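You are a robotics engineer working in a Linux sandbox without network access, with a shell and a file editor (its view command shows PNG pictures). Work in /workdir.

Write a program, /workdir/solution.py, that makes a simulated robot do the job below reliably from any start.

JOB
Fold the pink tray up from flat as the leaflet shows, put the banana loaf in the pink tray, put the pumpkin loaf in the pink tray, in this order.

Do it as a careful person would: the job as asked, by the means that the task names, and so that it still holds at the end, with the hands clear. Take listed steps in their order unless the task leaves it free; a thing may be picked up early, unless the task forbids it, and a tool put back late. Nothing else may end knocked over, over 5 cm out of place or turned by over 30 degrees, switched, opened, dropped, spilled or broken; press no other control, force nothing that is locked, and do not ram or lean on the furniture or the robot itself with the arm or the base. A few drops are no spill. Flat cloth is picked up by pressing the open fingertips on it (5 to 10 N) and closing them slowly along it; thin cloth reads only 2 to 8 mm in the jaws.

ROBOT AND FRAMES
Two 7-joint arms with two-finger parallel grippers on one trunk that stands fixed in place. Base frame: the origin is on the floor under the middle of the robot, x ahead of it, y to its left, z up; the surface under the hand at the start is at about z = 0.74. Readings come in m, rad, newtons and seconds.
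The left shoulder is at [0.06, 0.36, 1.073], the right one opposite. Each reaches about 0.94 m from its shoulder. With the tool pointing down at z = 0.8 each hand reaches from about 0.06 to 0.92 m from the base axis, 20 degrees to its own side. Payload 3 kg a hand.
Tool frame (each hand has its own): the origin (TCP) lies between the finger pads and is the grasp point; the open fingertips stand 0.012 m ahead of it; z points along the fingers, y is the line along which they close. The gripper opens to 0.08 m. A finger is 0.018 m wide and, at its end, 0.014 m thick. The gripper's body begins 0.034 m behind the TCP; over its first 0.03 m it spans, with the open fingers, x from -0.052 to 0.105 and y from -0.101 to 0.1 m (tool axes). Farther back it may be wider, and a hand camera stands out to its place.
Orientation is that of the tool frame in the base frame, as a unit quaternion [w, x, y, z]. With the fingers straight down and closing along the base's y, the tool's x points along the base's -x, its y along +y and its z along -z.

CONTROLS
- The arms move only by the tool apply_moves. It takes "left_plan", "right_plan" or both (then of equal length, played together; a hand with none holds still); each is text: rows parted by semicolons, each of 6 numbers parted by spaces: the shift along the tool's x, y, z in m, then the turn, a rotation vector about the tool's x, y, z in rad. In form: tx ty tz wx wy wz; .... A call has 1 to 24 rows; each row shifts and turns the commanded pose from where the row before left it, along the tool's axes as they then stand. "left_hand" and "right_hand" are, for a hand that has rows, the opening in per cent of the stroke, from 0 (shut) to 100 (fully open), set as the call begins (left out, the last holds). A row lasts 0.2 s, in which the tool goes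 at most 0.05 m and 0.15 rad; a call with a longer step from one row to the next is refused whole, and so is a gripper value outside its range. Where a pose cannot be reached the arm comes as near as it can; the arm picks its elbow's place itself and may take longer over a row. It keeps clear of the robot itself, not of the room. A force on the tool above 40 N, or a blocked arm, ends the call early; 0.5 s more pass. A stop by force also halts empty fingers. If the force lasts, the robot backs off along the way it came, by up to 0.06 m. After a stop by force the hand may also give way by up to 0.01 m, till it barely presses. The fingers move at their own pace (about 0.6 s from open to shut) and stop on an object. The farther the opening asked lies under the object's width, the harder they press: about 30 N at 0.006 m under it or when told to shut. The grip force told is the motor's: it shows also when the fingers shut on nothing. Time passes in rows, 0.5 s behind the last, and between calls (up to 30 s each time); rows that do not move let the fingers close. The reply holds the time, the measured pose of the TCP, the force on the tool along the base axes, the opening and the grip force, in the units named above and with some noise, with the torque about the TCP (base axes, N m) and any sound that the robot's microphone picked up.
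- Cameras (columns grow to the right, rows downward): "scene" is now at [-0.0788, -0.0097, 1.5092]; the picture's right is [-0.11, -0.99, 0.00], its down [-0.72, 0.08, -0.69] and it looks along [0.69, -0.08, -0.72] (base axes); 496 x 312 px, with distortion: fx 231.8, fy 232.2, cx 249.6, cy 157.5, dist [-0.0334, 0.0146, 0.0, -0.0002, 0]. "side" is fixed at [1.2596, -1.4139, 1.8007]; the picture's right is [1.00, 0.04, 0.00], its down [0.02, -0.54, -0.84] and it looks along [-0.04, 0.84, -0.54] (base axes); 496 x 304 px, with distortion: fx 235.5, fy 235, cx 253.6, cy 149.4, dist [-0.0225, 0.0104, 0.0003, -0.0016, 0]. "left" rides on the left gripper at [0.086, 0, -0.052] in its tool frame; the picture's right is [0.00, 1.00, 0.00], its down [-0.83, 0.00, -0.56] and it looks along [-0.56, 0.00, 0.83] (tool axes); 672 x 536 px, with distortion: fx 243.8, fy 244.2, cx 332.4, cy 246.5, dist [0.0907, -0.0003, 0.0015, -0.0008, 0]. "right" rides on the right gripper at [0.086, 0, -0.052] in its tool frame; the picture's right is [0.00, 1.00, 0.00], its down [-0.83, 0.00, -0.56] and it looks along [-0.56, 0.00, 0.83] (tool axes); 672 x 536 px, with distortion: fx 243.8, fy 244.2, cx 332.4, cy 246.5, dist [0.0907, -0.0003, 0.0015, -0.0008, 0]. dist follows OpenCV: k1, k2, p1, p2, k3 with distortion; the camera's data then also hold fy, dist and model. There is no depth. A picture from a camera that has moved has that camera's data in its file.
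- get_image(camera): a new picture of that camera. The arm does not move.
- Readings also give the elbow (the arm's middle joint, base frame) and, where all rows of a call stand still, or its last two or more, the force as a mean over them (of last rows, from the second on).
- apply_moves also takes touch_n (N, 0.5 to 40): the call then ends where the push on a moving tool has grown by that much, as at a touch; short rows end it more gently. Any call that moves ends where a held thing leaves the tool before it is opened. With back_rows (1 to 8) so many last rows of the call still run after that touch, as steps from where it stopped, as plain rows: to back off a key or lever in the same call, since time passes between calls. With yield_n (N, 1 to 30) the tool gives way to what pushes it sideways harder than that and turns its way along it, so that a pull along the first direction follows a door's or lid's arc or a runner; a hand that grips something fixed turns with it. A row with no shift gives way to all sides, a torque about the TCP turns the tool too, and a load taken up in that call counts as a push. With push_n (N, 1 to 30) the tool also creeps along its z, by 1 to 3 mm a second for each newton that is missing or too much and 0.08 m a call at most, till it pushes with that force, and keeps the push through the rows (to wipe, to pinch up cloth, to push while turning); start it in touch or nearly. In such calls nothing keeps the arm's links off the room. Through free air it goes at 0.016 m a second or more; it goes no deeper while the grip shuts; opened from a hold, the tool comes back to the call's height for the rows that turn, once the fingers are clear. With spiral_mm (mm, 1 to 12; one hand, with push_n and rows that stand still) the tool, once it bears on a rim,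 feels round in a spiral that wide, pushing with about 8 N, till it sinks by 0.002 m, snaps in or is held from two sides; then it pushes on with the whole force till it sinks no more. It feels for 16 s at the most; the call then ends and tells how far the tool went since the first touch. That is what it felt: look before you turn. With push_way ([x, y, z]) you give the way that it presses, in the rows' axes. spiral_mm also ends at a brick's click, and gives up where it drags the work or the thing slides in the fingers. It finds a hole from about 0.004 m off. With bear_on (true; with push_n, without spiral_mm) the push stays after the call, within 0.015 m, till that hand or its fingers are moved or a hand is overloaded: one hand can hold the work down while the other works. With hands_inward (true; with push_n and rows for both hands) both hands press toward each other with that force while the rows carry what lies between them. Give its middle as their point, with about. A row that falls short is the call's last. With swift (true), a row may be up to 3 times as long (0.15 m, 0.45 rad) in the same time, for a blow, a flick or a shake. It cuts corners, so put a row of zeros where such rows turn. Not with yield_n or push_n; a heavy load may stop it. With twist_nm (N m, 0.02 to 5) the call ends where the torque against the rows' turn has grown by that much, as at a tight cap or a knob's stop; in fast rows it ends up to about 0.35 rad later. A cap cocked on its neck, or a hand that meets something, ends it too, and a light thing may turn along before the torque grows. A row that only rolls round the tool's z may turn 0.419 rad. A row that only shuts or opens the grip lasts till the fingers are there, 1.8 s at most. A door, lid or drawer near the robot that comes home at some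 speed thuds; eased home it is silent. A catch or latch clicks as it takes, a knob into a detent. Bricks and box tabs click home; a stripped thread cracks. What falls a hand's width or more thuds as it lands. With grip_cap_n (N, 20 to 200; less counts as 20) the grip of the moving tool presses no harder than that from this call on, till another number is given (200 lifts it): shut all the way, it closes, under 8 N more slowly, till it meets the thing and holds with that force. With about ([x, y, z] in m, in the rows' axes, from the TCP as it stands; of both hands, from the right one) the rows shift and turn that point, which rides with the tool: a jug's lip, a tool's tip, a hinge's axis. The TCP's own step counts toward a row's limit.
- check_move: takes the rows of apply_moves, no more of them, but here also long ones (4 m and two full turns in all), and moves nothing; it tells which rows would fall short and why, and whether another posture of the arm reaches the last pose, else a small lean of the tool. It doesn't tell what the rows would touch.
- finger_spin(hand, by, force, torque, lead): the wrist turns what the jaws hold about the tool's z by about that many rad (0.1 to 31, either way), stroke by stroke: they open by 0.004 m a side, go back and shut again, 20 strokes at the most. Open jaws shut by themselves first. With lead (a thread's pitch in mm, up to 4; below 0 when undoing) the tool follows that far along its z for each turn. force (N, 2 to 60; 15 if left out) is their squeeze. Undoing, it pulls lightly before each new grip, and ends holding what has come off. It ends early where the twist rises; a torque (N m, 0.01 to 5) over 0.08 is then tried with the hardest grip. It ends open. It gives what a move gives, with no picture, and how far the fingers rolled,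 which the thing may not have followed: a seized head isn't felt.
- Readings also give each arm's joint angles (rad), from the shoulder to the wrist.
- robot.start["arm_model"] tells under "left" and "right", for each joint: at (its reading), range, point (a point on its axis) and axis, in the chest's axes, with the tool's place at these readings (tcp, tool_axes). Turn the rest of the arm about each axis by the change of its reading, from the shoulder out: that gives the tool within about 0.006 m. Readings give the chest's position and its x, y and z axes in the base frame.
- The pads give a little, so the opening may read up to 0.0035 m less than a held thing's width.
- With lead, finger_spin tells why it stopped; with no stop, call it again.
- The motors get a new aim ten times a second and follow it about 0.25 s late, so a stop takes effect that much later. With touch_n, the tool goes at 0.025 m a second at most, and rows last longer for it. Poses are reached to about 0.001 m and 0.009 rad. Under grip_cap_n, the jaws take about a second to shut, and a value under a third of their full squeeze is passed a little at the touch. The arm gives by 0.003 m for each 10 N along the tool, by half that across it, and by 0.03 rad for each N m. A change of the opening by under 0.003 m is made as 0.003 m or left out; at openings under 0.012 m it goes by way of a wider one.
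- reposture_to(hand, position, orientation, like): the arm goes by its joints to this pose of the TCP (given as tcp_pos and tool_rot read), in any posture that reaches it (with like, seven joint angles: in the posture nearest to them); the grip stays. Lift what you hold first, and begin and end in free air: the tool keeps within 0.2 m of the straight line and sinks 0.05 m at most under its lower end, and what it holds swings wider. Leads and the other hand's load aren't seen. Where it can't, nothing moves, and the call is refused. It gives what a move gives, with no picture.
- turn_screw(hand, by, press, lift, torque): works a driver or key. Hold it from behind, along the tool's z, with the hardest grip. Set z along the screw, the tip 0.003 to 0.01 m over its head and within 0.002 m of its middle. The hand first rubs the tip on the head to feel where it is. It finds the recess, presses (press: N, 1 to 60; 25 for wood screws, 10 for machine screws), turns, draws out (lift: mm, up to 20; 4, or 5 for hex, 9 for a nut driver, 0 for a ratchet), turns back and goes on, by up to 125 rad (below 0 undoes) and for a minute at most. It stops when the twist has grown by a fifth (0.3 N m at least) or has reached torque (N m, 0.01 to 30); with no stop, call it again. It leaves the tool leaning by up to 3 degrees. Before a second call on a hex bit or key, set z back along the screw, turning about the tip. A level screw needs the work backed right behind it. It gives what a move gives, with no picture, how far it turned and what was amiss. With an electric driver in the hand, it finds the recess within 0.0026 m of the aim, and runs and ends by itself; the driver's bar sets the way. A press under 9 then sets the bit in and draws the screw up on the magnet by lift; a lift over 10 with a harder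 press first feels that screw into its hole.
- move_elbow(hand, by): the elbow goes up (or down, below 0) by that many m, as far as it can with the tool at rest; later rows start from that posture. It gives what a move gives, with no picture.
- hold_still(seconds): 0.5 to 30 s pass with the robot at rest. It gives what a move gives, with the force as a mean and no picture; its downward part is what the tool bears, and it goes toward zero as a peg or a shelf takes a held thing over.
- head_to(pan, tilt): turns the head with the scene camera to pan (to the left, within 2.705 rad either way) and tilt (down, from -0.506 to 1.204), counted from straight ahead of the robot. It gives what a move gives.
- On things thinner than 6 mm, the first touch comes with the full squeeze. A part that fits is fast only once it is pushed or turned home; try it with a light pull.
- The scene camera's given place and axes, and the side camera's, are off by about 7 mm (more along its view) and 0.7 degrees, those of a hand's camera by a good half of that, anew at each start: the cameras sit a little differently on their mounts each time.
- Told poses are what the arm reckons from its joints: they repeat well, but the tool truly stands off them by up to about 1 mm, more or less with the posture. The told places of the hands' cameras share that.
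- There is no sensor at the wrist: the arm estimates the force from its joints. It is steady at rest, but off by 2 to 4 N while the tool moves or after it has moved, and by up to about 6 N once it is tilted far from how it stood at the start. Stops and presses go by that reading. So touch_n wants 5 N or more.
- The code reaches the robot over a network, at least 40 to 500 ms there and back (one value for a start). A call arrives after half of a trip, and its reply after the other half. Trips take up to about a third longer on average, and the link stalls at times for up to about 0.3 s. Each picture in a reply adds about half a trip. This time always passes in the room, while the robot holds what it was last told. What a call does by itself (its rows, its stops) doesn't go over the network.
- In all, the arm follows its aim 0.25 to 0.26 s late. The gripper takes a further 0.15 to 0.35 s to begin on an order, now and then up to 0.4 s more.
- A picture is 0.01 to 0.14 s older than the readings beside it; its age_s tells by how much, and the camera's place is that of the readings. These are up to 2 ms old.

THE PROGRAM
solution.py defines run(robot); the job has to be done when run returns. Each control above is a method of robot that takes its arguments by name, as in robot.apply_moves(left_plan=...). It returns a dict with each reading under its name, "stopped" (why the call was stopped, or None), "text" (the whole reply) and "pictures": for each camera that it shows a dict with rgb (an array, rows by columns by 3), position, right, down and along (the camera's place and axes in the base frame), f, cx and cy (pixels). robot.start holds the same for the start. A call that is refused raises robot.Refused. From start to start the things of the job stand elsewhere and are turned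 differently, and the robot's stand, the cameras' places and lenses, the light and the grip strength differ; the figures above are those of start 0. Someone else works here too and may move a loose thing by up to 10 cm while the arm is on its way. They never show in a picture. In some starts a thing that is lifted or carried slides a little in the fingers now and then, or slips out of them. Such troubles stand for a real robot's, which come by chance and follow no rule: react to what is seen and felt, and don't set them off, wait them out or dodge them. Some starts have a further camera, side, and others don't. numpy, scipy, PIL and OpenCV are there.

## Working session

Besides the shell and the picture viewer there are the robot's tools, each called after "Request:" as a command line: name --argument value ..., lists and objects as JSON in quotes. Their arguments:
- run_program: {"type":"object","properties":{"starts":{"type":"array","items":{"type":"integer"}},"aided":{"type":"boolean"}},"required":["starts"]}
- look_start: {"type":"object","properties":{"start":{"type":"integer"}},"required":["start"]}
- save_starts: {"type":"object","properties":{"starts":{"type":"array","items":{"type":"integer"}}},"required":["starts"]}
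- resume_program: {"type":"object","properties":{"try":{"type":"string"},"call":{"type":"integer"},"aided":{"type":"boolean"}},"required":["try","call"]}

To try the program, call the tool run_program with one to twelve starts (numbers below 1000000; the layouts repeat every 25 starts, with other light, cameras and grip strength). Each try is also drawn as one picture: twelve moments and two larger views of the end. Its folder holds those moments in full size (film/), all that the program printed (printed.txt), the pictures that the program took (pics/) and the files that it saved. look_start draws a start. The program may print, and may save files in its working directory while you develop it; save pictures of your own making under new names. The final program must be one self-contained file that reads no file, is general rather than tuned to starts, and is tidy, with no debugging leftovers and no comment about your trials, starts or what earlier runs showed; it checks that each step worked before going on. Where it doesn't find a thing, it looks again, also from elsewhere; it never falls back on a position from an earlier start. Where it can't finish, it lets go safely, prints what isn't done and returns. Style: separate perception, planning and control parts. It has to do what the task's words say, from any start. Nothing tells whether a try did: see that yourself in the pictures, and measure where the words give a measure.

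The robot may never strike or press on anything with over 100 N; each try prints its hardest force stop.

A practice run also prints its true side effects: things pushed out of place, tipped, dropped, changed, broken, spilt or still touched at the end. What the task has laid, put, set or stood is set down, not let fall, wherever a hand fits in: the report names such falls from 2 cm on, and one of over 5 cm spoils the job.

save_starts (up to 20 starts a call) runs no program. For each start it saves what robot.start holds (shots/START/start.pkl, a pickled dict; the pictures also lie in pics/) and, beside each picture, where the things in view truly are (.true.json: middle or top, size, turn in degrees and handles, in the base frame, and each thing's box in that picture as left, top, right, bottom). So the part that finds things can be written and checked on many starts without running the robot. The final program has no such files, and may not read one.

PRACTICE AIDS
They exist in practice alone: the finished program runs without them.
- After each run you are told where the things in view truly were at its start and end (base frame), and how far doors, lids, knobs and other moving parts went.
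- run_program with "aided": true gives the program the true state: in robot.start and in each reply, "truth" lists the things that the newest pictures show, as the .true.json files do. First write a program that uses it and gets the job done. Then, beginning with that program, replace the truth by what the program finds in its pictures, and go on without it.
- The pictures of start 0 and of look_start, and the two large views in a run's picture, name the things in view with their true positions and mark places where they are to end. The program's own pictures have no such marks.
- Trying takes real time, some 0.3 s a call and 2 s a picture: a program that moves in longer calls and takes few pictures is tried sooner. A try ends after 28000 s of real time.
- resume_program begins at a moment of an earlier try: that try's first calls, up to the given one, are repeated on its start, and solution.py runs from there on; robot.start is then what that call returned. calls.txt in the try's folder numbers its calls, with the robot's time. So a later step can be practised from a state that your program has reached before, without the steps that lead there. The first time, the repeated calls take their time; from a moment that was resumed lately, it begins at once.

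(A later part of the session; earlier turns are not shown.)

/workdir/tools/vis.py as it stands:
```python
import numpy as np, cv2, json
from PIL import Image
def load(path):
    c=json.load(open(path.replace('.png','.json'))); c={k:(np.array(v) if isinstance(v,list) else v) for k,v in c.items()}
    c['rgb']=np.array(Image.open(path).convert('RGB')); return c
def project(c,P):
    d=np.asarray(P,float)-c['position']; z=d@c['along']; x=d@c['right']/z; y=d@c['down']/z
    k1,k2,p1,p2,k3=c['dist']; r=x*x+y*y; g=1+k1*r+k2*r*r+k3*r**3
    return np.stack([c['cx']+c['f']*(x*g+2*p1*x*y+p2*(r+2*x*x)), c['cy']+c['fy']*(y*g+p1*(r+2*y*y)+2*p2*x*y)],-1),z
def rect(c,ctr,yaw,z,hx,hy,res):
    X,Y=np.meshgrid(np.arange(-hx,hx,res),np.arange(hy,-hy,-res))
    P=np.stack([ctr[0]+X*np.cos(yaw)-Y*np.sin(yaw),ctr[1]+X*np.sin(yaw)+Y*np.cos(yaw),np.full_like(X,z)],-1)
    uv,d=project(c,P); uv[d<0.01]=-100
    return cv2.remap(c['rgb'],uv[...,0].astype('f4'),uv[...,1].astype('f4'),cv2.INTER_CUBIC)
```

```bash
cd /workdir && wc -l src/*.py && cat src/a_geometry.py && cat tools/build.sh tools/ed.py tools/data.py
```

```text
  150 src/a_geometry.py
  433 src/b_perception.py
  298 src/c_planning.py
  292 src/d_control.py
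  276 src/e_job.py
   15 src/y_stub.py
   74 src/z_dev.py
 1538 total
"""Folds the pink tray up from its flat blank and puts the banana and the pumpkin loaf in it.

The blank is brought to the table's front edge, where a finger gets under each panel in turn:
end walls up, corner ears in, side flaps rolled over and latched. Before every step the hand
cameras measure the tray's place and folds, and the next step follows from what they show.

Lengths are in metres and angles in degrees. Heights in a Frame count from the table top.
"""
from collections import Counter, namedtuple

import cv2
import numpy as np
from scipy.spatial.transform import Rotation

# ======================================================================================
# Dimensions and geometry
# ======================================================================================

TABLE_Z = 0.74
SHOULDERS = {"left": np.array([0.06, 0.36]), "right": np.array([0.06, -0.36])}
TIP = 0.012                 # fingertips ahead of the TCP
FINGER_THICKNESS = 0.014
FINGER_WIDTH = 0.018

CARD = 0.003                # thickness of the blank
WALL_HINGE = 0.079          # from the tray's middle to an end wall's crease
FLAP_HINGE = 0.083          # from the tray's middle to a side flap's crease
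TRAY_HEIGHT = 0.057
END_SIDES, FLAP_SIDES = (0, 2), (1, 3)

LOAF_LENGTH, LOAF_WIDTH, LOAF_HEIGHT = 0.112, 0.054, 0.046
BOARD_HEIGHT = 0.008
LOAVES = ("banana", "pumpkin")

UP = np.array([0.0, 0.0, 1.0])


class Setback(Exception):
    """A step did not go as planned; the hands withdraw and the scene is looked at again."""


def wrap(angle, period=360.0):
    return (angle + period / 2) % period - period / 2


def cos_sin(angle):
    return np.cos(np.radians(angle)), np.sin(np.radians(angle))


def rotation(vector):
    """Matrix of a rotation vector."""
    return cv2.Rodrigues(np.radians(np.asarray(vector, float)))[0]


def rotation_vector(matrix):
    return np.degrees(Rotation.from_matrix(matrix).as_rotvec())


class Pose:
    """A tool pose: the TCP, the heading of the camera's side and a lean from straight down.

    Headings are not wrapped, so that they also tell how far the wrist is wound.
    """

    def __init__(self, position, heading, lean=(0, 0, 0)):
        self.position = np.array(position, float)
        self.heading = float(heading)
        self.lean = np.array(lean, float)
        self.axes = rotation(self.lean) @ rotation(UP * heading) @ np.diag([1.0, -1.0, -1.0])

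    @classmethod
    def from_reading(cls, position, quaternion, near_heading):
        axes = Rotation.from_quat(np.roll(quaternion, -1)).as_matrix()
        pivot = np.cross(-UP, axes[:, 2])
        sine = np.linalg.norm(pivot)
        lean = pivot / max(sine, 1e-12) * np.degrees(np.arctan2(sine, -axes[2, 2]))
        side = rotation(-lean) @ axes[:, 0]
        heading = np.degrees(np.arctan2(side[1], side[0]))
        return cls(position, near_heading + wrap(heading - near_heading), lean)

    @property
    def tip_height(self):
        return self.point([0, 0, TIP])[2] - TABLE_Z

    def point(self, in_tool):
        return self.position + self.axes @ np.asarray(in_tool, float)

    def shifted(self, offset):
        return Pose(self.position + offset, self.heading, self.lean)

    def toward(self, other, share):
        return Pose(self.position + share * (other.position - self.position),
                    self.heading + share * (other.heading - self.heading),
                    self.lean + share * (other.lean - self.lean))


class Frame:
    """A place and a direction on the table top."""

    def __init__(self, x, y, yaw):
        self.xy = np.array([x, y], float)
        self.yaw = float(yaw)
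        self.origin = np.array([x, y, TABLE_Z])
        self.axes = rotation(UP * yaw)

    def to_base(self, points):
        return self.origin + np.asarray(points, float) @ self.axes.T

    def from_base(self, points):
        return (np.asarray(points, float) - self.origin) @ self.axes

    def moved(self, x=0.0, y=0.0, yaw=0.0):
        """The frame shifted along its own axes and turned."""
        return Frame(*self.to_base([x, y, 0])[:2], self.yaw + yaw)

    def toward(self, other, share):
        return Frame(*(self.xy + share * (other.xy - self.xy)),
                     self.yaw + share * (other.yaw - self.yaw))

    def distance(self, other):
        return np.linalg.norm(self.xy - other.xy)

    def pose(self, point, heading, lean=(0, 0, 0), contact=(0, 0, TIP)):
        """The pose that puts the tool's contact point on a point of this frame."""
        pose = Pose([0, 0, 0], heading + self.yaw, self.axes @ np.asarray(lean, float))
        return pose.shifted(self.to_base(point) - pose.point(contact))


class Tray:
    """The tray's frame and its twelve folds, 0 when flat and 90 when finished.

    Side k lies in the direction 90 k of the frame. A row of folds is (wall, clockwise ear,
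    anticlockwise ear) for an end side and (outer wall, top, inner wall) for a flap side.
    """

    def __init__(self, frame, folds=None):
        self.frame = frame
        self.folds = np.zeros((4, 3)) if folds is None else np.array(folds, float)

    def with_side(self, side, row):
        folds = self.folds.copy()
        folds[side] = row
        return Tray(self.frame, folds)

    def facing(self, side):
        """The tray's frame turned so that the side lies toward -x."""
        return Frame(*self.frame.xy, wrap(self.frame.yaw + 90 * side + 180))


Loaf = namedtuple("Loaf", "frame base")     # x along its length; height of its underside
#!/bin/bash
# stub | dev | final
cd /workdir/src
case $1 in
 stub) cat a_geometry.py c_planning.py d_control.py e_job.py y_stub.py z_dev.py $2 > ../solution.py;;
 dev) cat a_geometry.py b_perception.py c_planning.py d_control.py e_job.py z_dev.py $2 > ../solution.py;;
 final) cat a_geometry.py b_perception.py c_planning.py d_control.py e_job.py > ../solution.py;;
esac
python3 -m py_compile ../solution.py && wc -l ../solution.py
def sub(f,a,b):
    f='/workdir/src/'+f; s=open(f).read(); assert s.count(a)==1,(f,a,s.count(a)); open(f,'w').write(s.replace(a,b))
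def between(f,a,b,new):
    f='/workdir/src/'+f; s=open(f).read(); assert s.count(a)==1,(f,a,s.count(a)); i=s.index(a); j=len(s) if b is None else s.index(b,i+1); open(f,'w').write(s[:i]+new+s[j:])
import pickle,glob,numpy as np,sys,cv2
sys.path.insert(0,'/workdir/tools')
from vis import load
def code(*parts):
    g={}
    exec(compile(''.join(open('/workdir/src/'+p).read() for p in parts),'src','exec'),g); return g
def views(run):
    d='/workdir/runs/'+run
    V=pickle.load(open(d+'/views.pkl','rb')); P=[p for p in sorted(glob.glob(d+'/pics/*.png'),key=lambda p:int(p.split('/')[-1].split('_')[0])) if '/000_' not in p]
    assert len(V)==len(P),(len(V),len(P))
    for v,p in zip(V,P): v['path']=p
    return V
RUNS=['039_start3','040_start5','040_start10','040_start8','040_start1']
def montage(ims,cols,path='/workdir/tmp/m.png',width=1600):
    ims=[np.dstack([i]*3) if i.ndim==2 else i for i in ims]; h,w=ims[0].shape[:2]; rows=-(-len(ims)//cols)
    W=np.zeros((h*rows,w*cols,3),np.uint8)
    for k,i in enumerate(ims): W[h*(k//cols):h*(k//cols+1),w*(k%cols):w*(k%cols+1)]=i
    s=min(1,width/W.shape[1]); cv2.imwrite(path,cv2.resize(W,None,fx=s,fy=s,interpolation=cv2.INTER_AREA)[...,::-1])
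```

```bash
cd /workdir && cat src/b_perception.py
```

```text
# ======================================================================================
# Perception
# ======================================================================================

FINGER_ROW = 305            # the fingers and the hand fill a hand camera's picture below this row
WOOD = np.array([1.22, 1.0, 0.72], np.float32)      # the table's colour after white balance
MOUNT_SPREAD = np.array([0.003, 0.003, 0.005, 0.4, 0.4, 0.4])   # how far a camera may sit off its told place
TRAY_MISFIT = 0.35          # the most that a drawn model may disagree with the picture
LOAF_MISFIT = 0.9


class View:
    """A hand camera's picture, undistorted and white-balanced on the table."""

    def __init__(self, picture, mount):
        self.focal = np.array([picture["f"], picture["fy"]])
        self.centre = np.array([picture["cx"], picture["cy"]])
        self.told_position = np.asarray(picture["position"], float)
        self.told_axes = np.array([picture["right"], picture["down"], picture["along"]], float).T
        self.remount(mount)

        matrix = np.array([[self.focal[0], 0, self.centre[0]], [0, self.focal[1], self.centre[1]], [0, 0, 1]])
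        size = (picture["rgb"].shape[1], FINGER_ROW)
        maps = cv2.initUndistortRectifyMap(matrix, np.asarray(picture["dist"], float), None, matrix, size, cv2.CV_32F)
        rgb = cv2.GaussianBlur(picture["rgb"].astype(np.float32), (0, 0), 0.7) + 4
        rgb = cv2.remap(rgb, *maps, cv2.INTER_LINEAR, borderMode=cv2.BORDER_REPLICATE)
        self.valid = (maps[0] >= 0) & (maps[0] <= size[0] - 1) & (maps[1] >= 0)
        red, blue = np.log(rgb[..., 0] / rgb[..., 1]), np.log(rgb[..., 2] / rgb[..., 1])
        wood = (red > 0) & (red < 0.38) & (blue > -0.55) & (blue < -0.15) & (rgb[..., 1] > 60)
        self.rgb = rgb * WOOD / (np.median(rgb[wood], axis=0) if wood.sum() > 500 else WOOD * 130)

    def remount(self, mount):
        """Corrects the camera's told place by a shift and a turn along its own axes."""
        self.position = self.told_position + self.told_axes @ mount[:3]
        self.axes = self.told_axes @ rotation(mount[3:])

    def project(self, points):
        seen = (np.asarray(points) - self.position) @ self.axes
        return self.centre + self.focal * seen[..., :2] / np.maximum(seen[..., 2:], 0.01)

    def cast(self, pixels, height):
        """Where the rays through the pixels meet the level at that height over the table."""
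        flat = (np.asarray(pixels, float) - self.centre) / self.focal
        rays = np.concatenate([flat, np.ones_like(flat[..., :1])], axis=-1) @ self.axes.T
        return self.position + rays * (TABLE_Z + height - self.position[2]) / np.minimum(rays[..., 2:], -0.05)

    def ignore(self, points):
        """Leaves out what the points' hull covers, with a margin."""
        hull = cv2.convexHull(np.clip(self.project(points), -2000, 2000).astype(np.int32))
        covered = cv2.fillConvexPoly(np.zeros(self.valid.shape, np.uint8), hull, 1)
        self.valid &= cv2.dilate(covered, np.ones((13, 13))) == 0

    def pinkness(self):
        """1 on the card's pink faces, lit or shaded, and 0 elsewhere."""
        red, green, blue = cv2.split(self.rgb)
        pink = (1.12 * red - 2 * green + 0.88 * blue) / (green + 0.3) * ramp(blue / green, 0.76, 0.84)
        return even_out(pink, 0.1, 0.15)

    def brownness(self):
        """1 on crust, which is redder than the table and less blue than the card, and 0 elsewhere."""
        red, green, blue = cv2.split(self.rgb)
        brown = (red - WOOD[0] * green) / (green + 0.15) * ramp((blue + 0.005) / green, 0.92, 0.8)
        return even_out(brown, 0.1, 0.22)

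    def sample(self, image, points):
        """An image of this view at a grid of points; 0 where they are not seen."""
        pixels = self.project(points).astype(np.float32)
        return cv2.remap(image.astype(np.float32), pixels[..., 0], pixels[..., 1], cv2.INTER_LINEAR)


def even_out(strength, faint, clear):
    """Scales a colour's strength by its peak nearby, so that edges lie at one half in any light."""
    peak = cv2.dilate(cv2.GaussianBlur(strength, (0, 0), 0.8), np.ones((7, 7)))
    return ramp(strength / np.maximum(peak, faint), 0.2, 0.8) * ramp(peak, faint, clear)


def ramp(values, low, high):
    return np.clip((values - low) / (high - low), 0, 1)


class Comparison:
    """A map of a view, round some points, against which models are drawn at a coarseness in pixels."""

    def __init__(self, view, observed, points, coarseness):
        self.view, self.coarseness = view, coarseness
        pixels, size = view.project(points), np.array(observed.shape[::-1])
        self.corner = np.clip(pixels.min(axis=0) - 8 * coarseness - 12, 0, size - 32).astype(int)
        far = np.clip(pixels.max(axis=0) + 8 * coarseness + 12, self.corner + 32, size).astype(int)
        self.size = (far - self.corner) // coarseness
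        far = self.corner + self.size * coarseness
        window = np.s_[self.corner[1]:far[1], self.corner[0]:far[0]]
        self.observed = self._reduce(observed[window])
        self.weight = self._reduce(view.valid[window]) ** 4

    def _reduce(self, image):
        small = cv2.resize(image.astype(np.float32), tuple(self.size.tolist()), interpolation=cv2.INTER_AREA)
        return cv2.GaussianBlur(small, (0, 0), 0.9)

    def draw(self, faces):
        """Paints (corners, shade) faces in their order, at three times the resolution."""
        canvas = np.zeros(3 * self.size[::-1], np.uint8)
        pixels = self.view.project(np.concatenate([corners for corners, _ in faces]))
        pixels = np.clip(((pixels - self.corner + 0.5) * 3 / self.coarseness - 0.5) * 16, -2e5, 2e5)
        pixels, first = np.rint(pixels).astype(np.int32), 0
        for corners, shade in faces:
            cv2.fillConvexPoly(canvas, pixels[first:first + len(corners)], 255 * shade, shift=4)
            first += len(corners)
        return self._reduce(canvas) / 255

    def residual(self, faces):
        return ((self.draw(faces) - self.observed) * self.weight).ravel()

    def misfit(self, faces):
        """The share of the model's outline that disagrees with the map, in units of the coarseness."""
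        drawn = self.draw(faces)
        near = cv2.dilate(drawn, np.ones((5, 5))) * self.weight
        rim = (near * (1 - cv2.erode(drawn, np.ones((5, 5))))).sum() / 4
        return ((drawn - self.observed) ** 2 * near).sum() / rim if rim > 20 else np.inf


def descend(residual, values, steps, rounds):
    """Damped Gauss-Newton; steps are the changes that move the drawing by about a pixel."""
    values, free = np.array(values, float), np.flatnonzero(steps)
    trials = np.diag(steps)[free]
    for _ in range(rounds):
        slopes = np.array([residual(values + trial) - residual(values - trial) for trial in trials]) / 2
        change = -np.linalg.solve(slopes @ slopes.T + 0.05 * np.eye(len(free)), slopes @ residual(values))
        values += np.clip(change, -3, 3) @ trials
        if np.abs(change).max() < 0.1:
            break
    return values


# Outlines of the panels as (out from the crease, along the crease); True marks a cut edge to the next corner.
FLOOR_PANEL = [(-0.079, -0.083, False), (0.079, -0.083, False), (0.079, 0.083, False), (-0.079, 0.083, False)]
WALL_PANEL = [(0, -0.08, False), (0.053, -0.08, True), (0.053, 0.08, False), (0, 0.08, False)]
EAR_PANEL = [(0, 0.0023, True), (0.073, 0.0023, True), (0.076, 0.005, True), (0.076, 0.035, True),
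             (0.0505, 0.048, True), (0, 0.0515, False)]
FLAP_PANELS = [[(0, -near, True), (length, -far, last), (length, far, True), (0, near, False)]
               for length, near, far, last in ((0.053, 0.081, 0.081, False), (0.0075, 0.078, 0.078, False),
                                               (0.0515, 0.077, 0.073, True))]


def tray_panels(tray):
    """Each panel as (outline, origin, first axis, second axis, normal) in the base frame."""
    frame = tray.frame
    yield FLOOR_PANEL, frame.to_base(UP * CARD / 2), frame.axes[:, 0], frame.axes[:, 1], UP
    for side, folds in enumerate(tray.folds):
        cos, sin = cos_sin(frame.yaw + 90 * side)
        out, along = np.array([cos, sin, 0]), np.array([-sin, cos, 0])
        if side in END_SIDES:
            hinge = frame.origin + WALL_HINGE * out + UP * CARD / 2
            cos, sin = cos_sin(folds[0])
            rise, normal = cos * out + sin * UP, cos * UP - sin * out
            yield WALL_PANEL, hinge, rise, along, normal
            for sign, (cos, sin) in zip((-1, 1), map(cos_sin, folds[1:])):
                yield (EAR_PANEL, hinge + sign * WALL_HINGE * along, sign * cos * along + sin * normal, rise,
                       cos * normal - sign * sin * along)
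        else:
            hinge = frame.origin + FLAP_HINGE * out + UP * CARD / 2
            for outline, (cos, sin) in zip(FLAP_PANELS, map(cos_sin, np.cumsum(folds))):
                rise = cos * out + sin * UP
                yield outline, hinge, rise, along, cos * UP - sin * out
                hinge = hinge + outline[1][0] * rise


def tray_faces(tray, eye):
    """The tray's faces turned to the eye as (corners, 1 for pink or 0), lowest first."""
    faces = []
    for outline, origin, first, second, normal in tray_panels(tray):
        flat = np.array(outline)[:, :2]
        middle = origin + flat @ [first, second]
        half = normal * np.copysign(CARD / 2, normal @ (eye - origin))
        faces.append((middle + half, 1))
        eye_x, eye_y = first @ (eye - origin), second @ (eye - origin)
        for index, (x, y, cut) in enumerate(outline):
            after = (index + 1) % len(outline)
            if (outline[after][1] - y) * (eye_x - x) > (outline[after][0] - x) * (eye_y - y):
                faces.append((middle[[index, after, after, index]] + [half, half, -half, -half], int(not cut)))
    return sorted(faces, key=lambda face: face[0][:, 2].sum() / len(face[0]))


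def as_values(tray):
    return np.concatenate([tray.frame.xy, [tray.frame.yaw], tray.folds.ravel()])


def as_tray(values):
    return Tray(Frame(*values[:3]), np.reshape(values[3:15], (4, 3)))


def compare_tray(view, pink, tray, coarseness):
    corners = np.concatenate([corners for corners, _ in tray_faces(tray, view.position)])
    return Comparison(view, pink, corners, coarseness)


def refine_tray(view, pink, tray, loose, coarseness, rounds):
    """Fits the tray's place and the folds marked in loose."""
    comparison = compare_tray(view, pink, tray, coarseness)
    steps = np.concatenate([[0.001, 0.001, 0.4], loose.ravel() * 1.0]) * coarseness
    return as_tray(descend(lambda values: comparison.residual(tray_faces(as_tray(values), view.position)),
                           as_values(tray), steps, rounds))


def tray_misfit(view, pink, tray, coarseness=2):
    return compare_tray(view, pink, tray, coarseness).misfit(tray_faces(tray, view.position))


def scan_folds(view, pink, tray, side):
    """Tries the folds of one side through their range and keeps what fits best."""
    comparison = compare_tray(view, pink, Tray(tray.frame), 2)

    def best(rows):
        trials = [tray.with_side(side, row) for row in [tray.folds[side], *rows]]
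        return min(trials, key=lambda trial: np.square(comparison.residual(tray_faces(trial, view.position))).sum())

    if side in FLAP_SIDES:
        return best([(outer, curl, curl) for outer in range(0, 91, 10) for curl in (0, 25, 50, 70, 90)])
    for fold in range(3):
        tray = best([np.where(np.arange(3) == fold, angle, tray.folds[side]) for angle in range(0, 120, 5)])
    return tray


def settle_tray(view, pink, tray, sides):
    """Fits the tray's place and the folds of those sides, from coarse to fine."""
    loose = np.zeros((4, 3), bool)
    tray = refine_tray(view, pink, tray, loose, 4, 6)
    loose[sides] = True
    for _ in range(2):
        for side in sides:
            tray = scan_folds(view, pink, tray, side)
        tray = refine_tray(view, pink, tray, loose, 2, 4)
    return refine_tray(view, pink, tray, loose, 1, 5)


def search_tray(view, pink, folds):
    """The best place for a tray with these folds on the largest pink patch in the view."""
    count, labels, stats, _ = cv2.connectedComponentsWithStats(((pink > 0.5) & view.valid).astype(np.uint8))
    if count < 2 or stats[1:, cv2.CC_STAT_AREA].max() < 1500:
        return None
    rows, columns = np.nonzero(labels == 1 + np.argmax(stats[1:, cv2.CC_STAT_AREA]))
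    points = view.cast(np.c_[columns, rows], 0.02 * folds.any())
    middle = np.average(points, axis=0, weights=np.linalg.norm(points - view.position, axis=1) ** 3)
    rigid = np.zeros((4, 3), bool)
    trials = [refine_tray(view, pink, Tray(Frame(*middle[:2], yaw), folds), rigid, 8, 12)
              for yaw in range(0, 360 if folds.any() else 180, 20)]
    trials = [refine_tray(view, pink, trial, rigid, 3, 4)
              for trial in sorted(trials, key=lambda trial: tray_misfit(view, pink, trial, 8))[:6]]
    return min(trials, key=lambda trial: tray_misfit(view, pink, trial))


def find_blank(view):
    """The flat blank, as well as a camera finds it before its mount is known; else None."""
    pink = view.pinkness()
    tray = search_tray(view, pink, np.zeros((4, 3)))
    return tray if tray is not None and tray_misfit(view, pink, tray, 4) < 2 * TRAY_MISFIT else None


def track_tray(view, expected, worked=()):
    """The tray near where it is expected, else anywhere in the view, else with other folds; or None.

    worked lists the sides whose folds have changed since they were last seen.
    """
    pink = view.pinkness()

    def misfit(tray):
        return tray_misfit(view, pink, tray)

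    best = settle_tray(view, pink, expected, list(worked))
    if misfit(best) > TRAY_MISFIT / 2:
        found = search_tray(view, pink, expected.folds)
        if found is not None:
            found = settle_tray(view, pink, found, list(worked))
            best = found if misfit(found) < 0.8 * misfit(best) else best
    if misfit(best) > TRAY_MISFIT and np.isfinite(misfit(best)):
        best = settle_tray(view, pink, best, list(range(4)))
    return best if misfit(best) <= TRAY_MISFIT else None


def calibrate(views, tray):
    """Fits a camera's mount to its views of the flat blank. Returns mount, tray and worst misfit."""
    pinks, mount = [view.pinkness() for view in views], np.zeros(6)
    for coarseness in (4, 2, 1):
        comparisons = [compare_tray(view, pink, tray, coarseness) for view, pink in zip(views, pinks)]

        def residual(values):
            parts = [values[3:] / MOUNT_SPREAD * 1.5]
            for view, comparison in zip(views, comparisons):
                view.remount(values[3:])
                parts.append(comparison.residual(tray_faces(Tray(Frame(*values[:3])), view.position)))
            return np.concatenate(parts)

        steps = np.array([0.001, 0.001, 0.4, 0.001, 0.001, 0.002, 0.2, 0.2, 0.3]) * coarseness
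        values = descend(residual, [*tray.frame.xy, tray.frame.yaw, *mount], steps, 8)
        tray, mount = Tray(Frame(*values[:3])), values[3:]
    for view in views:
        view.remount(mount)
    return mount, tray, max(tray_misfit(view, pink, tray) for view, pink in zip(views, pinks))


def rounded_section(height, half_length, half_width, radius):
    corner = np.array([cos_sin(angle) for angle in (0, 45, 90)]) * radius + [half_length - radius, half_width - radius]
    return [(x * sign_x, y * sign_y, height) for x, y in corner for sign_x in (-1, 1) for sign_y in (-1, 1)]


LOAF_SHAPE = np.concatenate([rounded_section(0, 0.049, 0.021, 0), rounded_section(0.033, 0.0545, 0.026, 0),
                             rounded_section(0.0415, 0.0485, 0.0217, 0.015), rounded_section(0.046, 0.04, 0.012, 0.006)])
BAND_SHAPE = np.concatenate([rounded_section(height, 0.025, 0.033, 0) for height in (0, 0.05)])


def outline(view, loaf, shape):
    corners = loaf.frame.to_base(shape + UP * loaf.base)
    hull = cv2.convexHull(view.project(corners).astype(np.float32), returnPoints=False)
    return [(corners[hull.ravel()], 1)]


def compare_loaf(view, brown, loaf, coarseness):
    """The paper band's colour varies, so only the crust on either side of it is compared."""
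    comparison = Comparison(view, brown, outline(view, loaf, LOAF_SHAPE)[0][0], coarseness)
    comparison.weight *= 1 - comparison.draw(outline(view, loaf, BAND_SHAPE))
    return comparison


def as_loaf(values):
    return Loaf(Frame(*values[:3]), values[3])


def refine_loaf(view, brown, loaf, aloft=False):
    """Fits a loaf's place, and its height if it is aloft. Returns the loaf and its misfit."""
    pixel = np.linalg.norm(loaf.frame.to_base(UP * (loaf.base + 0.03)) - view.position) / view.focal[0]
    for size in (0.004, 0.002, 0.001):
        comparison = compare_loaf(view, brown, loaf, int(np.clip(size / pixel + 0.5, 1, 12)))
        loaf = as_loaf(descend(lambda values: comparison.residual(outline(view, as_loaf(values), LOAF_SHAPE)),
                               [*loaf.frame.xy, loaf.frame.yaw, loaf.base], np.array([1, 1, 1000, aloft]) * size, 6))
    comparison = compare_loaf(view, brown, loaf, int(np.clip(0.002 / pixel + 0.5, 1, 12)))
    return loaf, comparison.misfit(outline(view, loaf, LOAF_SHAPE))


def support_height(view, frame):
    """The height of what a loaf lies on, by the colour round it: tray, board or table."""
    ring = np.array([[(0.07 * cos, 0.04 * sin, 0.004) for cos, sin in map(cos_sin, range(0, 360, 5))]])
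    seen, pink, brown, pale = (view.sample(image, frame.to_base(ring)) for image in (
        view.valid, view.pinkness(), view.brownness(), view.rgb[..., 2] > 0.79 * view.rgb[..., 1]))
    bare = (seen * (1 - brown)).sum()
    if (pink * seen).sum() > 0.4 * bare:
        return CARD
    return BOARD_HEIGHT if (pale * seen).sum() > 0.3 * bare else 0.0


def track_loaf(view, expected, aloft=False):
    """The loaf if it is within a finger's width or so of where it is expected; else None."""
    loaf, misfit = refine_loaf(view, view.brownness(), expected, aloft)
    near = loaf.frame.distance(expected.frame) < 0.025 and abs(loaf.base - expected.base) < 0.02
    return loaf if near and misfit < LOAF_MISFIT else None


def loaf_candidates(view, brown):
    """Frames at which a plan of the table shows two crust ends with a warm band between them."""
    cell = 0.003
    x, y = np.meshgrid(np.arange(0.4, 1.05, cell), np.arange(-0.7, 0.5, cell))
    level = np.dstack([x, y, np.full_like(x, TABLE_Z + 0.04)])
    crust = view.sample(brown * view.valid, level)
    pale = view.sample(ramp(view.rgb[..., 2] / view.rgb[..., 1], 0.74, 0.84), level)
    offsets = np.dstack(np.meshgrid(*[np.arange(-27, 28) * cell] * 2))
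    yaws, scores = range(0, 180, 10), []
    for yaw in yaws:
        along, across = np.abs(offsets @ rotation(UP * yaw)[:2, :2]).transpose(2, 0, 1)
        ends = (along > 0.025) & (along < 0.05) & (across < 0.022)
        band = (along < 0.017) & (across < 0.02)
        around = (along < 0.078) & (across < 0.048) & ((along > 0.064) | (across > 0.034))
        scores.append(cv2.filter2D(crust, -1, ends / ends.sum() - around / around.sum())
                      - cv2.filter2D(pale, -1, band / band.sum()))
    best, turned = np.max(scores, axis=0), np.argmax(scores, axis=0)
    for _ in range(5):
        peak = np.unravel_index(np.argmax(best), best.shape)
        if best[peak] < 0.3:
            return
        yield Frame(x[peak], y[peak], yaws[turned[peak]])
        best[np.hypot(x - x[peak], y - y[peak]) < 0.04] = 0


def band_colour(view, loaf):
    """Red and blue of the paper band, each against its green."""
    x, y = np.meshgrid(np.linspace(-0.016, 0.016, 12), np.linspace(-0.022, 0.022, 16))
    top = loaf.frame.to_base(np.dstack([x, y, loaf.base + LOAF_HEIGHT - 20 * y ** 2]))
    red, green, blue = view.sample(view.rgb, top).reshape(-1, 3).T
    seen = green > 0
    return np.median([red[seen] / green[seen], blue[seen] / green[seen]], axis=1) if seen.any() else np.ones(2)


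def find_loaves(view):
    """The loaves in the view by name: the banana loaf has the yellow band, the pumpkin the orange."""
    brown, found = view.brownness(), []
    fits = [refine_loaf(view, brown, Loaf(frame, support_height(view, frame)))
            for frame in loaf_candidates(view, brown)]
    for loaf, misfit in sorted(fits, key=lambda fit: fit[1]):
        red, blue = band_colour(view, loaf)
        if misfit < LOAF_MISFIT and blue < 0.78 and all(
                loaf.frame.distance(other.frame) > 0.04 for _, other in found):
            found.append((red, loaf))
    found = sorted(found[:2], key=lambda item: item[0])
    if len(found) == 1:
        return {LOAVES[int(found[0][0] > 1.23)]: found[0][1]}
    return {name: loaf for name, (_, loaf) in zip(LOAVES, found)}


def find_edge(views):
    """The table's front edge, where dark floor turns to wood, as a frame with x inward; or None."""
    inward, along = np.meshgrid(np.arange(0.36, 0.64, 0.001), np.arange(-0.15, 0.45, 0.004))
    grid = np.dstack([inward, along, np.zeros_like(along)])
    images = [np.where(view.valid, view.rgb[..., 1], 0) for view in views]
    best_rise, edge = 0.25, None
    for yaw in np.arange(-8, 8.1, 0.5):
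        frame = Frame(0, 0, yaw)
        green = np.concatenate([view.sample(image, frame.to_base(grid)) for view, image in zip(views, images)])
        seen = cv2.erode((green > 0).astype(np.uint8), np.ones((3, 13)))[:, 3:-3]
        rise = np.minimum(np.log((green[:, 6:] + 0.1) / (green[:, :-6] + 0.1)), 0.8)
        rise = np.convolve((rise * seen).sum(axis=0) / (seen.sum(axis=0) + 20), np.array([1, 2, 3, 2, 1]) / 9, "same")
        if rise.max() > best_rise:
            best_rise, edge = rise.max(), frame.moved(inward[0, np.argmax(rise) + 3])
    return edge


class Eyes:
    """The two hand cameras and what is known of their mounts."""

    def __init__(self, robot):
        self.robot = robot
        self.mounts = {hand: np.zeros(6) for hand in SHOULDERS}

    def view(self, hand):
        return View(self.robot.get_image(camera=hand)["pictures"][hand], self.mounts[hand])
```

```bash
cd /workdir && cat src/c_planning.py
```

```text
# ======================================================================================
# Planning
# ======================================================================================

WALL_LIFTED = 30            # a finger gets behind a wall that stands this steep
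WALL_UPRIGHT = 76
EAR_TUCKED = 72
WORK_INSET = 0.095          # the tray's middle behind the table's edge, so that a side overhangs
SWEEP_RADIUS = 0.218        # of the flat flaps when the tray turns
HOVER = 0.09                # fingertip height that clears the tray and the loaves
LEFT_HEADINGS = (-45, 275)
WALL_OVERBEND = 151         # the card springs back to a little under a right angle from these
EAR_OVERBEND = 163

Step = namedtuple("Step", "kind side fold")


def next_step(tray, latched):
    """The next fold in the leaflet's order, on the side nearest the robot; None when done."""
    def nearest_first(sides):
        return sorted(sides, key=lambda side: abs(tray.facing(side).yaw))

    ends, flaps, folds = nearest_first(END_SIDES), nearest_first(FLAP_SIDES), tray.folds
    flaps_begun = bool(latched) or any(folds[side, 0] > 25 for side in flaps)
    ears_begun = flaps_begun or any(folds[side, 1:].max() > 40 for side in ends)
    if not ears_begun:
        for side in ends:
            if folds[side, 0] < WALL_UPRIGHT:
                return Step("lift wall" if folds[side, 0] < WALL_LIFTED else "crease wall", side, 0)
    if not flaps_begun:
        for side in ends:
            for fold in (1, 2):
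                if folds[side, fold] < EAR_TUCKED:
                    return Step("tuck ear", side, fold)
    for side in flaps:
        if side not in latched:
            return Step("latch flap" if is_rolled(tray, side) else "roll flap", side, 0)
    return None


def is_rolled(tray, side):
    outer, top, inner = tray.folds[side]
    return outer > 75 and outer + top + inner > 240


def after_latching(tray, side):
    """The tray as it stands once the flap on that side holds the walls and its two ears square."""
    folds = tray.folds.copy()
    folds[side] = 90
    folds[END_SIDES, 0] = 89
    folds[(side - 1) % 4, 2] = folds[(side + 1) % 4, 1] = 90
    return Tray(tray.frame, folds)


def room_around(point, loaves):
    """Distance from a point to the nearest loaf, with the board that lies under it."""
    room = np.inf
    for loaf in loaves:
        offset = np.abs(loaf.frame.from_base([*point, TABLE_Z])[:2])
        room = min(room, np.linalg.norm(np.maximum(offset - [0.085, 0.049], 0)))
    return room


def place_along_edge(edge, inset, least_y, room, loaves):
    """The first place from least_y leftward, inset behind the edge, with that much room."""
    for y in np.arange(least_y, least_y + 0.3, 0.005):
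        place = edge.moved(inset, y)
        if room_around(place.xy, loaves) >= room:
            return place
    raise Setback("there is no room for the tray")


def work_place(edge, loaves):
    return place_along_edge(edge, WORK_INSET, 0.19, SWEEP_RADIUS, loaves)


def loading_place(edge, loaves):
    """Well on the table and as near the loaves as leaves room for the hand."""
    for inset in (0.15, 0.13, 0.11):
        place = place_along_edge(edge, inset, 0.0, 0.115, loaves)
        if np.linalg.norm(place.xy - SHOULDERS["right"]) < 0.74:
            break
    return place


def is_placed(frame, place, slack):
    offset = place.from_base(frame.origin)
    return (abs(offset[0]) < 0.007 * slack and abs(offset[1]) < 0.012 * slack
            and abs(wrap(frame.yaw - place.yaw)) < 4 * slack)


def rest_pose(hand):
    return Pose([0.46, 0.54 if hand == "left" else -0.2, 0.98], 180)


def view_pose(hand, target, heading, height=0.23):
    """A pose from which the hand's camera looks over a point of the table."""
    reach = np.asarray(target) - [0.04, 0] - SHOULDERS[hand]
    reach *= min(1, 0.72 / np.linalg.norm(reach))
    return Pose([*(SHOULDERS[hand] + reach), TABLE_Z + height], heading)


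def wall_grip(frame, outward, heading, angle, along=0.0, tilt=0.0, radius=0.038):
    """The pose that pinches the end wall lying in the direction outward and standing at angle.

    along shifts the grip and tilt leans the fingers, both to the left of that direction.
    """
    normal = np.array([*cos_sin(outward), 0])
    tangent = np.cross(UP, normal)
    lean = rotation_vector(rotation((90 - angle) * tangent) @ rotation(-tilt * normal))
    cos, sin = cos_sin(angle)
    point = normal * (WALL_HINGE + radius * cos) + along * tangent + UP * (radius * sin + CARD / 2)
    return frame.pose(point, heading, lean, contact=(0, 0, 0))


def carry_path(tray, side, place):
    """Poses of the left hand that turn the side to the robot and bring the tray to the place.

    Of the standing walls and the ways round, it takes those that wind the wrist least.
    """
    start = tray.facing(side)
    shortest = wrap(place.yaw - start.yaw)
    options = []
    for wall in END_SIDES:
        if tray.folds[wall, 0] < 60:
            continue
        outward = 180 + 90 * (wall - side)
        for turn in (shortest, shortest - 360 * np.sign(shortest)):
            for heading in range(outward - 630, outward + 631, 180):
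                ends = np.array([0, turn]) + heading + start.yaw
                if LEFT_HEADINGS[0] <= ends.min() and ends.max() <= LEFT_HEADINGS[1]:
                    far = start.to_base([*(WALL_HINGE * np.array(cos_sin(outward))), 0])[:2]
                    cost = (np.abs(ends - 130).max() + abs(turn)
                            + 1000 * np.linalg.norm(far - SHOULDERS["left"]))
                    options.append((cost, wall, outward, heading, turn))
    if not options:
        raise Setback("no wall can be gripped to turn the tray")
    _, wall, outward, heading, turn = min(options)
    goal = Frame(*place.xy, start.yaw + turn)
    return [wall_grip(start.toward(goal, share), outward, heading, tray.folds[wall, 0])
            for share in np.linspace(0, 1, int(abs(turn) / 10) + 2)]


def swivel_paths(frame, place):
    """Poses of two fingertips that stand on the flaps and take the flat blank to the place."""
    goal = Frame(*place.xy, frame.yaw + np.clip(1.1 * wrap(place.yaw - frame.yaw), -50, 50))
    paths = {}
    for hand, sign in (("left", 1), ("right", -1)):
        spot = rotation(UP * (goal.yaw - frame.yaw) / 2) @ [0, sign * 0.12, CARD]
        paths[hand] = []
        for share in np.linspace(0, 1, 7):
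            now = frame.toward(goal, share)
            under = Frame(*now.to_base(spot)[:2], place.yaw)
            paths[hand].append(under.pose([0, 0, CARD], 180 - sign * 90, (-10 * sign, -8, 0)))
    return paths


def round_hinge(hinge, radius, angle):
    """(x, z) of a point on the front panel when that stands at the angle."""
    cos, sin = cos_sin(angle)
    return -hinge - radius * cos, CARD / 2 + radius * sin


SCOOP_OPENING = 0.05


def scoop_paths(frame):
    """The right hand's way under the overhanging end wall, up with it and out again."""
    def at(x, z):
        return frame.pose([x, -0.062, z], 270, (0, -28, 0), (0, SCOOP_OPENING / 2, TIP))

    def arc(*angles):
        return [at(*round_hinge(WALL_HINGE, 0.04, angle)) for angle in angles]

    return ([at(-0.16, 0.08), at(-0.16, -0.016)],
            [at(-0.124, -0.017)] + arc(0, 20, 40, 60, 80, 95),
            arc(70, 45) + [at(-0.15, 0.03)])


def crease_paths(frame, top):
    """The left hand's way behind the lifted end wall, over to the angle top and back."""
    def at(x, z, lean=0.0):
        return frame.pose([x, 0.05, z], 180, (0, -lean, 0), (-FINGER_WIDTH / 2, 0, TIP))

    def arc(*angles):
        poses = []
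        for angle in angles:
            x, z = round_hinge(WALL_HINGE, 0.04, angle)
            cos, sin = cos_sin(angle)
            poses.append(at(x - sin * CARD / 2, z - cos * CARD / 2, np.interp(angle, [35, 75], [12, 0])))
        return poses

    return ([at(-0.145, HOVER, 12), at(-0.145, 0.02, 12)],
            arc(30, 55, 75, 95, 115, 135, top),
            arc(135, 115, 95, 70))


def ear_paths(frame, sign, wall_angle, top):
    """A closed hand's way behind the front ear (sign 1: left), round to the angle top and back."""
    hinge = np.array([-WALL_HINGE - 0.035 / np.tan(np.radians(wall_angle)), sign * WALL_HINGE])

    def at(angle, z=0.028):
        cos, sin = cos_sin(angle)
        along, behind = np.array([sin, sign * cos]), np.array([-cos, sign * sin])
        stand_off = 0.016 * abs(cos) + FINGER_WIDTH / 2 * abs(sin) + CARD / 2
        point = hinge + 0.048 * along + stand_off * behind
        return frame.pose([*point, z], 180 - 90 * sign, (-20 * sign, 0, 0))

    return ([at(-40, 0.085), at(-40)],
            [at(angle) for angle in np.linspace(-20, top, 9)],
            [at(angle) for angle in (140, 115, 90, 65)] + [at(65, 0.085)])


FLAP_OPENING = 0.04
FLAP_GRIP_Y = -0.045


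def flap_pose(frame, x, z, lean, trailing=False, side_lean=10):
    """The right hand with its leading or trailing finger at (x, z) from the front flap's crease."""
    across = FLAP_OPENING / 2 if trailing else -FLAP_OPENING / 2 - FINGER_THICKNESS
    return frame.pose([x - FLAP_HINGE, FLAP_GRIP_Y, z], 270, (side_lean, -lean, 0), (0, across, TIP))


def flap_lift_paths(frame):
    """The right hand's way under the overhanging flap, up with it and out again."""
    def at(x, z, lean):
        return flap_pose(frame, x, z, lean, trailing=True)

    def arc(*stations):
        return [at(*round_hinge(0, 0.1, angle), lean) for angle, lean in stations]

    return ([at(-0.128, 0.1, 28), at(-0.128, 0.01, 28), at(-0.118, -0.006, 28), at(-0.104, -0.014, 28)],
            arc((0, 28), (20, 28), (40, 28), (60, 25), (80, 20), (90, 20)),
            arc((65, 20), (40, 20)) + [at(-0.105, 0.065, 20), at(-0.105, 0.115, 20)])


def flap_roll_paths(frame):
    """The right hand's way behind the lifted flap, and on to curl it over the ears."""
    rise = [(*round_hinge(0, 0.097, angle), 20) for angle in (35, 50, 65, 80, 100)]
    curl = [(0.033, 0.083, 17), (0.043, 0.068, 15), (0.046, 0.055, 15), (0.048, 0.042, 15), (0.048, 0.03, 12)]
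    return ([flap_pose(frame, -0.1, 0.125, 20), flap_pose(frame, -0.1, 0.055, 20)],
            [flap_pose(frame, *station) for station in rise + curl])


def latch_pose(frame):
    """The open right hand astride the rolled front flap."""
    return flap_pose(frame, 0.044, 0.016, 0, side_lean=0)


LOAF_GRIP_HEIGHT = 0.024    # fingertips over the loaf's underside
LOAF_CARRY = TRAY_HEIGHT + 0.014        # height of a carried loaf's underside
LOAF_ASIDE = 0.047          # across the tray: the first loaf lies against an end wall


def loaf_grip(loaf, rise=0.0):
    """The right hand's pose across the middle of a loaf."""
    heading = 215 + wrap(loaf.frame.yaw - 215, 180)
    return Frame(*loaf.frame.xy, 0).pose([0, 0, loaf.base + LOAF_GRIP_HEIGHT + rise], heading)


def loaf_in_grip(pose):
    """Where a loaf is when the hand at this pose holds it as planned."""
    return Loaf(Frame(*pose.position[:2], pose.heading), pose.tip_height - LOAF_GRIP_HEIGHT)


def front_flap(tray):
    return min(FLAP_SIDES, key=lambda side: abs(tray.facing(side).yaw))


def lies_in_tray(loaf, tray):
    corners = [[x * LOAF_LENGTH / 2, y * LOAF_WIDTH / 2, 0] for x in (-1, 1) for y in (-1, 1)]
    return np.abs(tray.frame.from_base(loaf.frame.to_base(corners))[:, :2]).max() < FLAP_HINGE + 0.005


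def room_beside(frame, loaf):
    """Which way across the tray a loaf lies (1: left), and how far its inner side is from the middle."""
    offset = frame.from_base(loaf.frame.origin)[1]
    cos, sin = np.abs(cos_sin(loaf.frame.yaw - frame.yaw))
    return (1 if offset > -0.005 else -1), abs(offset) - LOAF_WIDTH / 2 * cos - 0.01 * sin


def loaf_place(frame, first=None):
    """Where a loaf is set down so that the fingers fit in on both sides of it."""
    return Loaf(frame.moved(0, 0.016 if first is None else -0.023 * room_beside(frame, first)[0]), CARD)


def nudge_path(frame, loaf):
    """The closed fingers' way down beside the first loaf and across, till it lies against the wall."""
    sign, _ = room_beside(frame, loaf)
    x, y, _ = frame.from_base(loaf.frame.origin)

    def at(across, rise=0.0):
        return frame.pose([np.clip(x, -0.03, 0.03), sign * across, CARD + 0.02 + rise], 180)

    start, end = max(sign * y - 0.062, -0.048), LOAF_ASIDE - 0.041
    return [at(start, 0.06), at(start)], [at(end)], [at(end - 0.015), at(end - 0.015, 0.07)]
```

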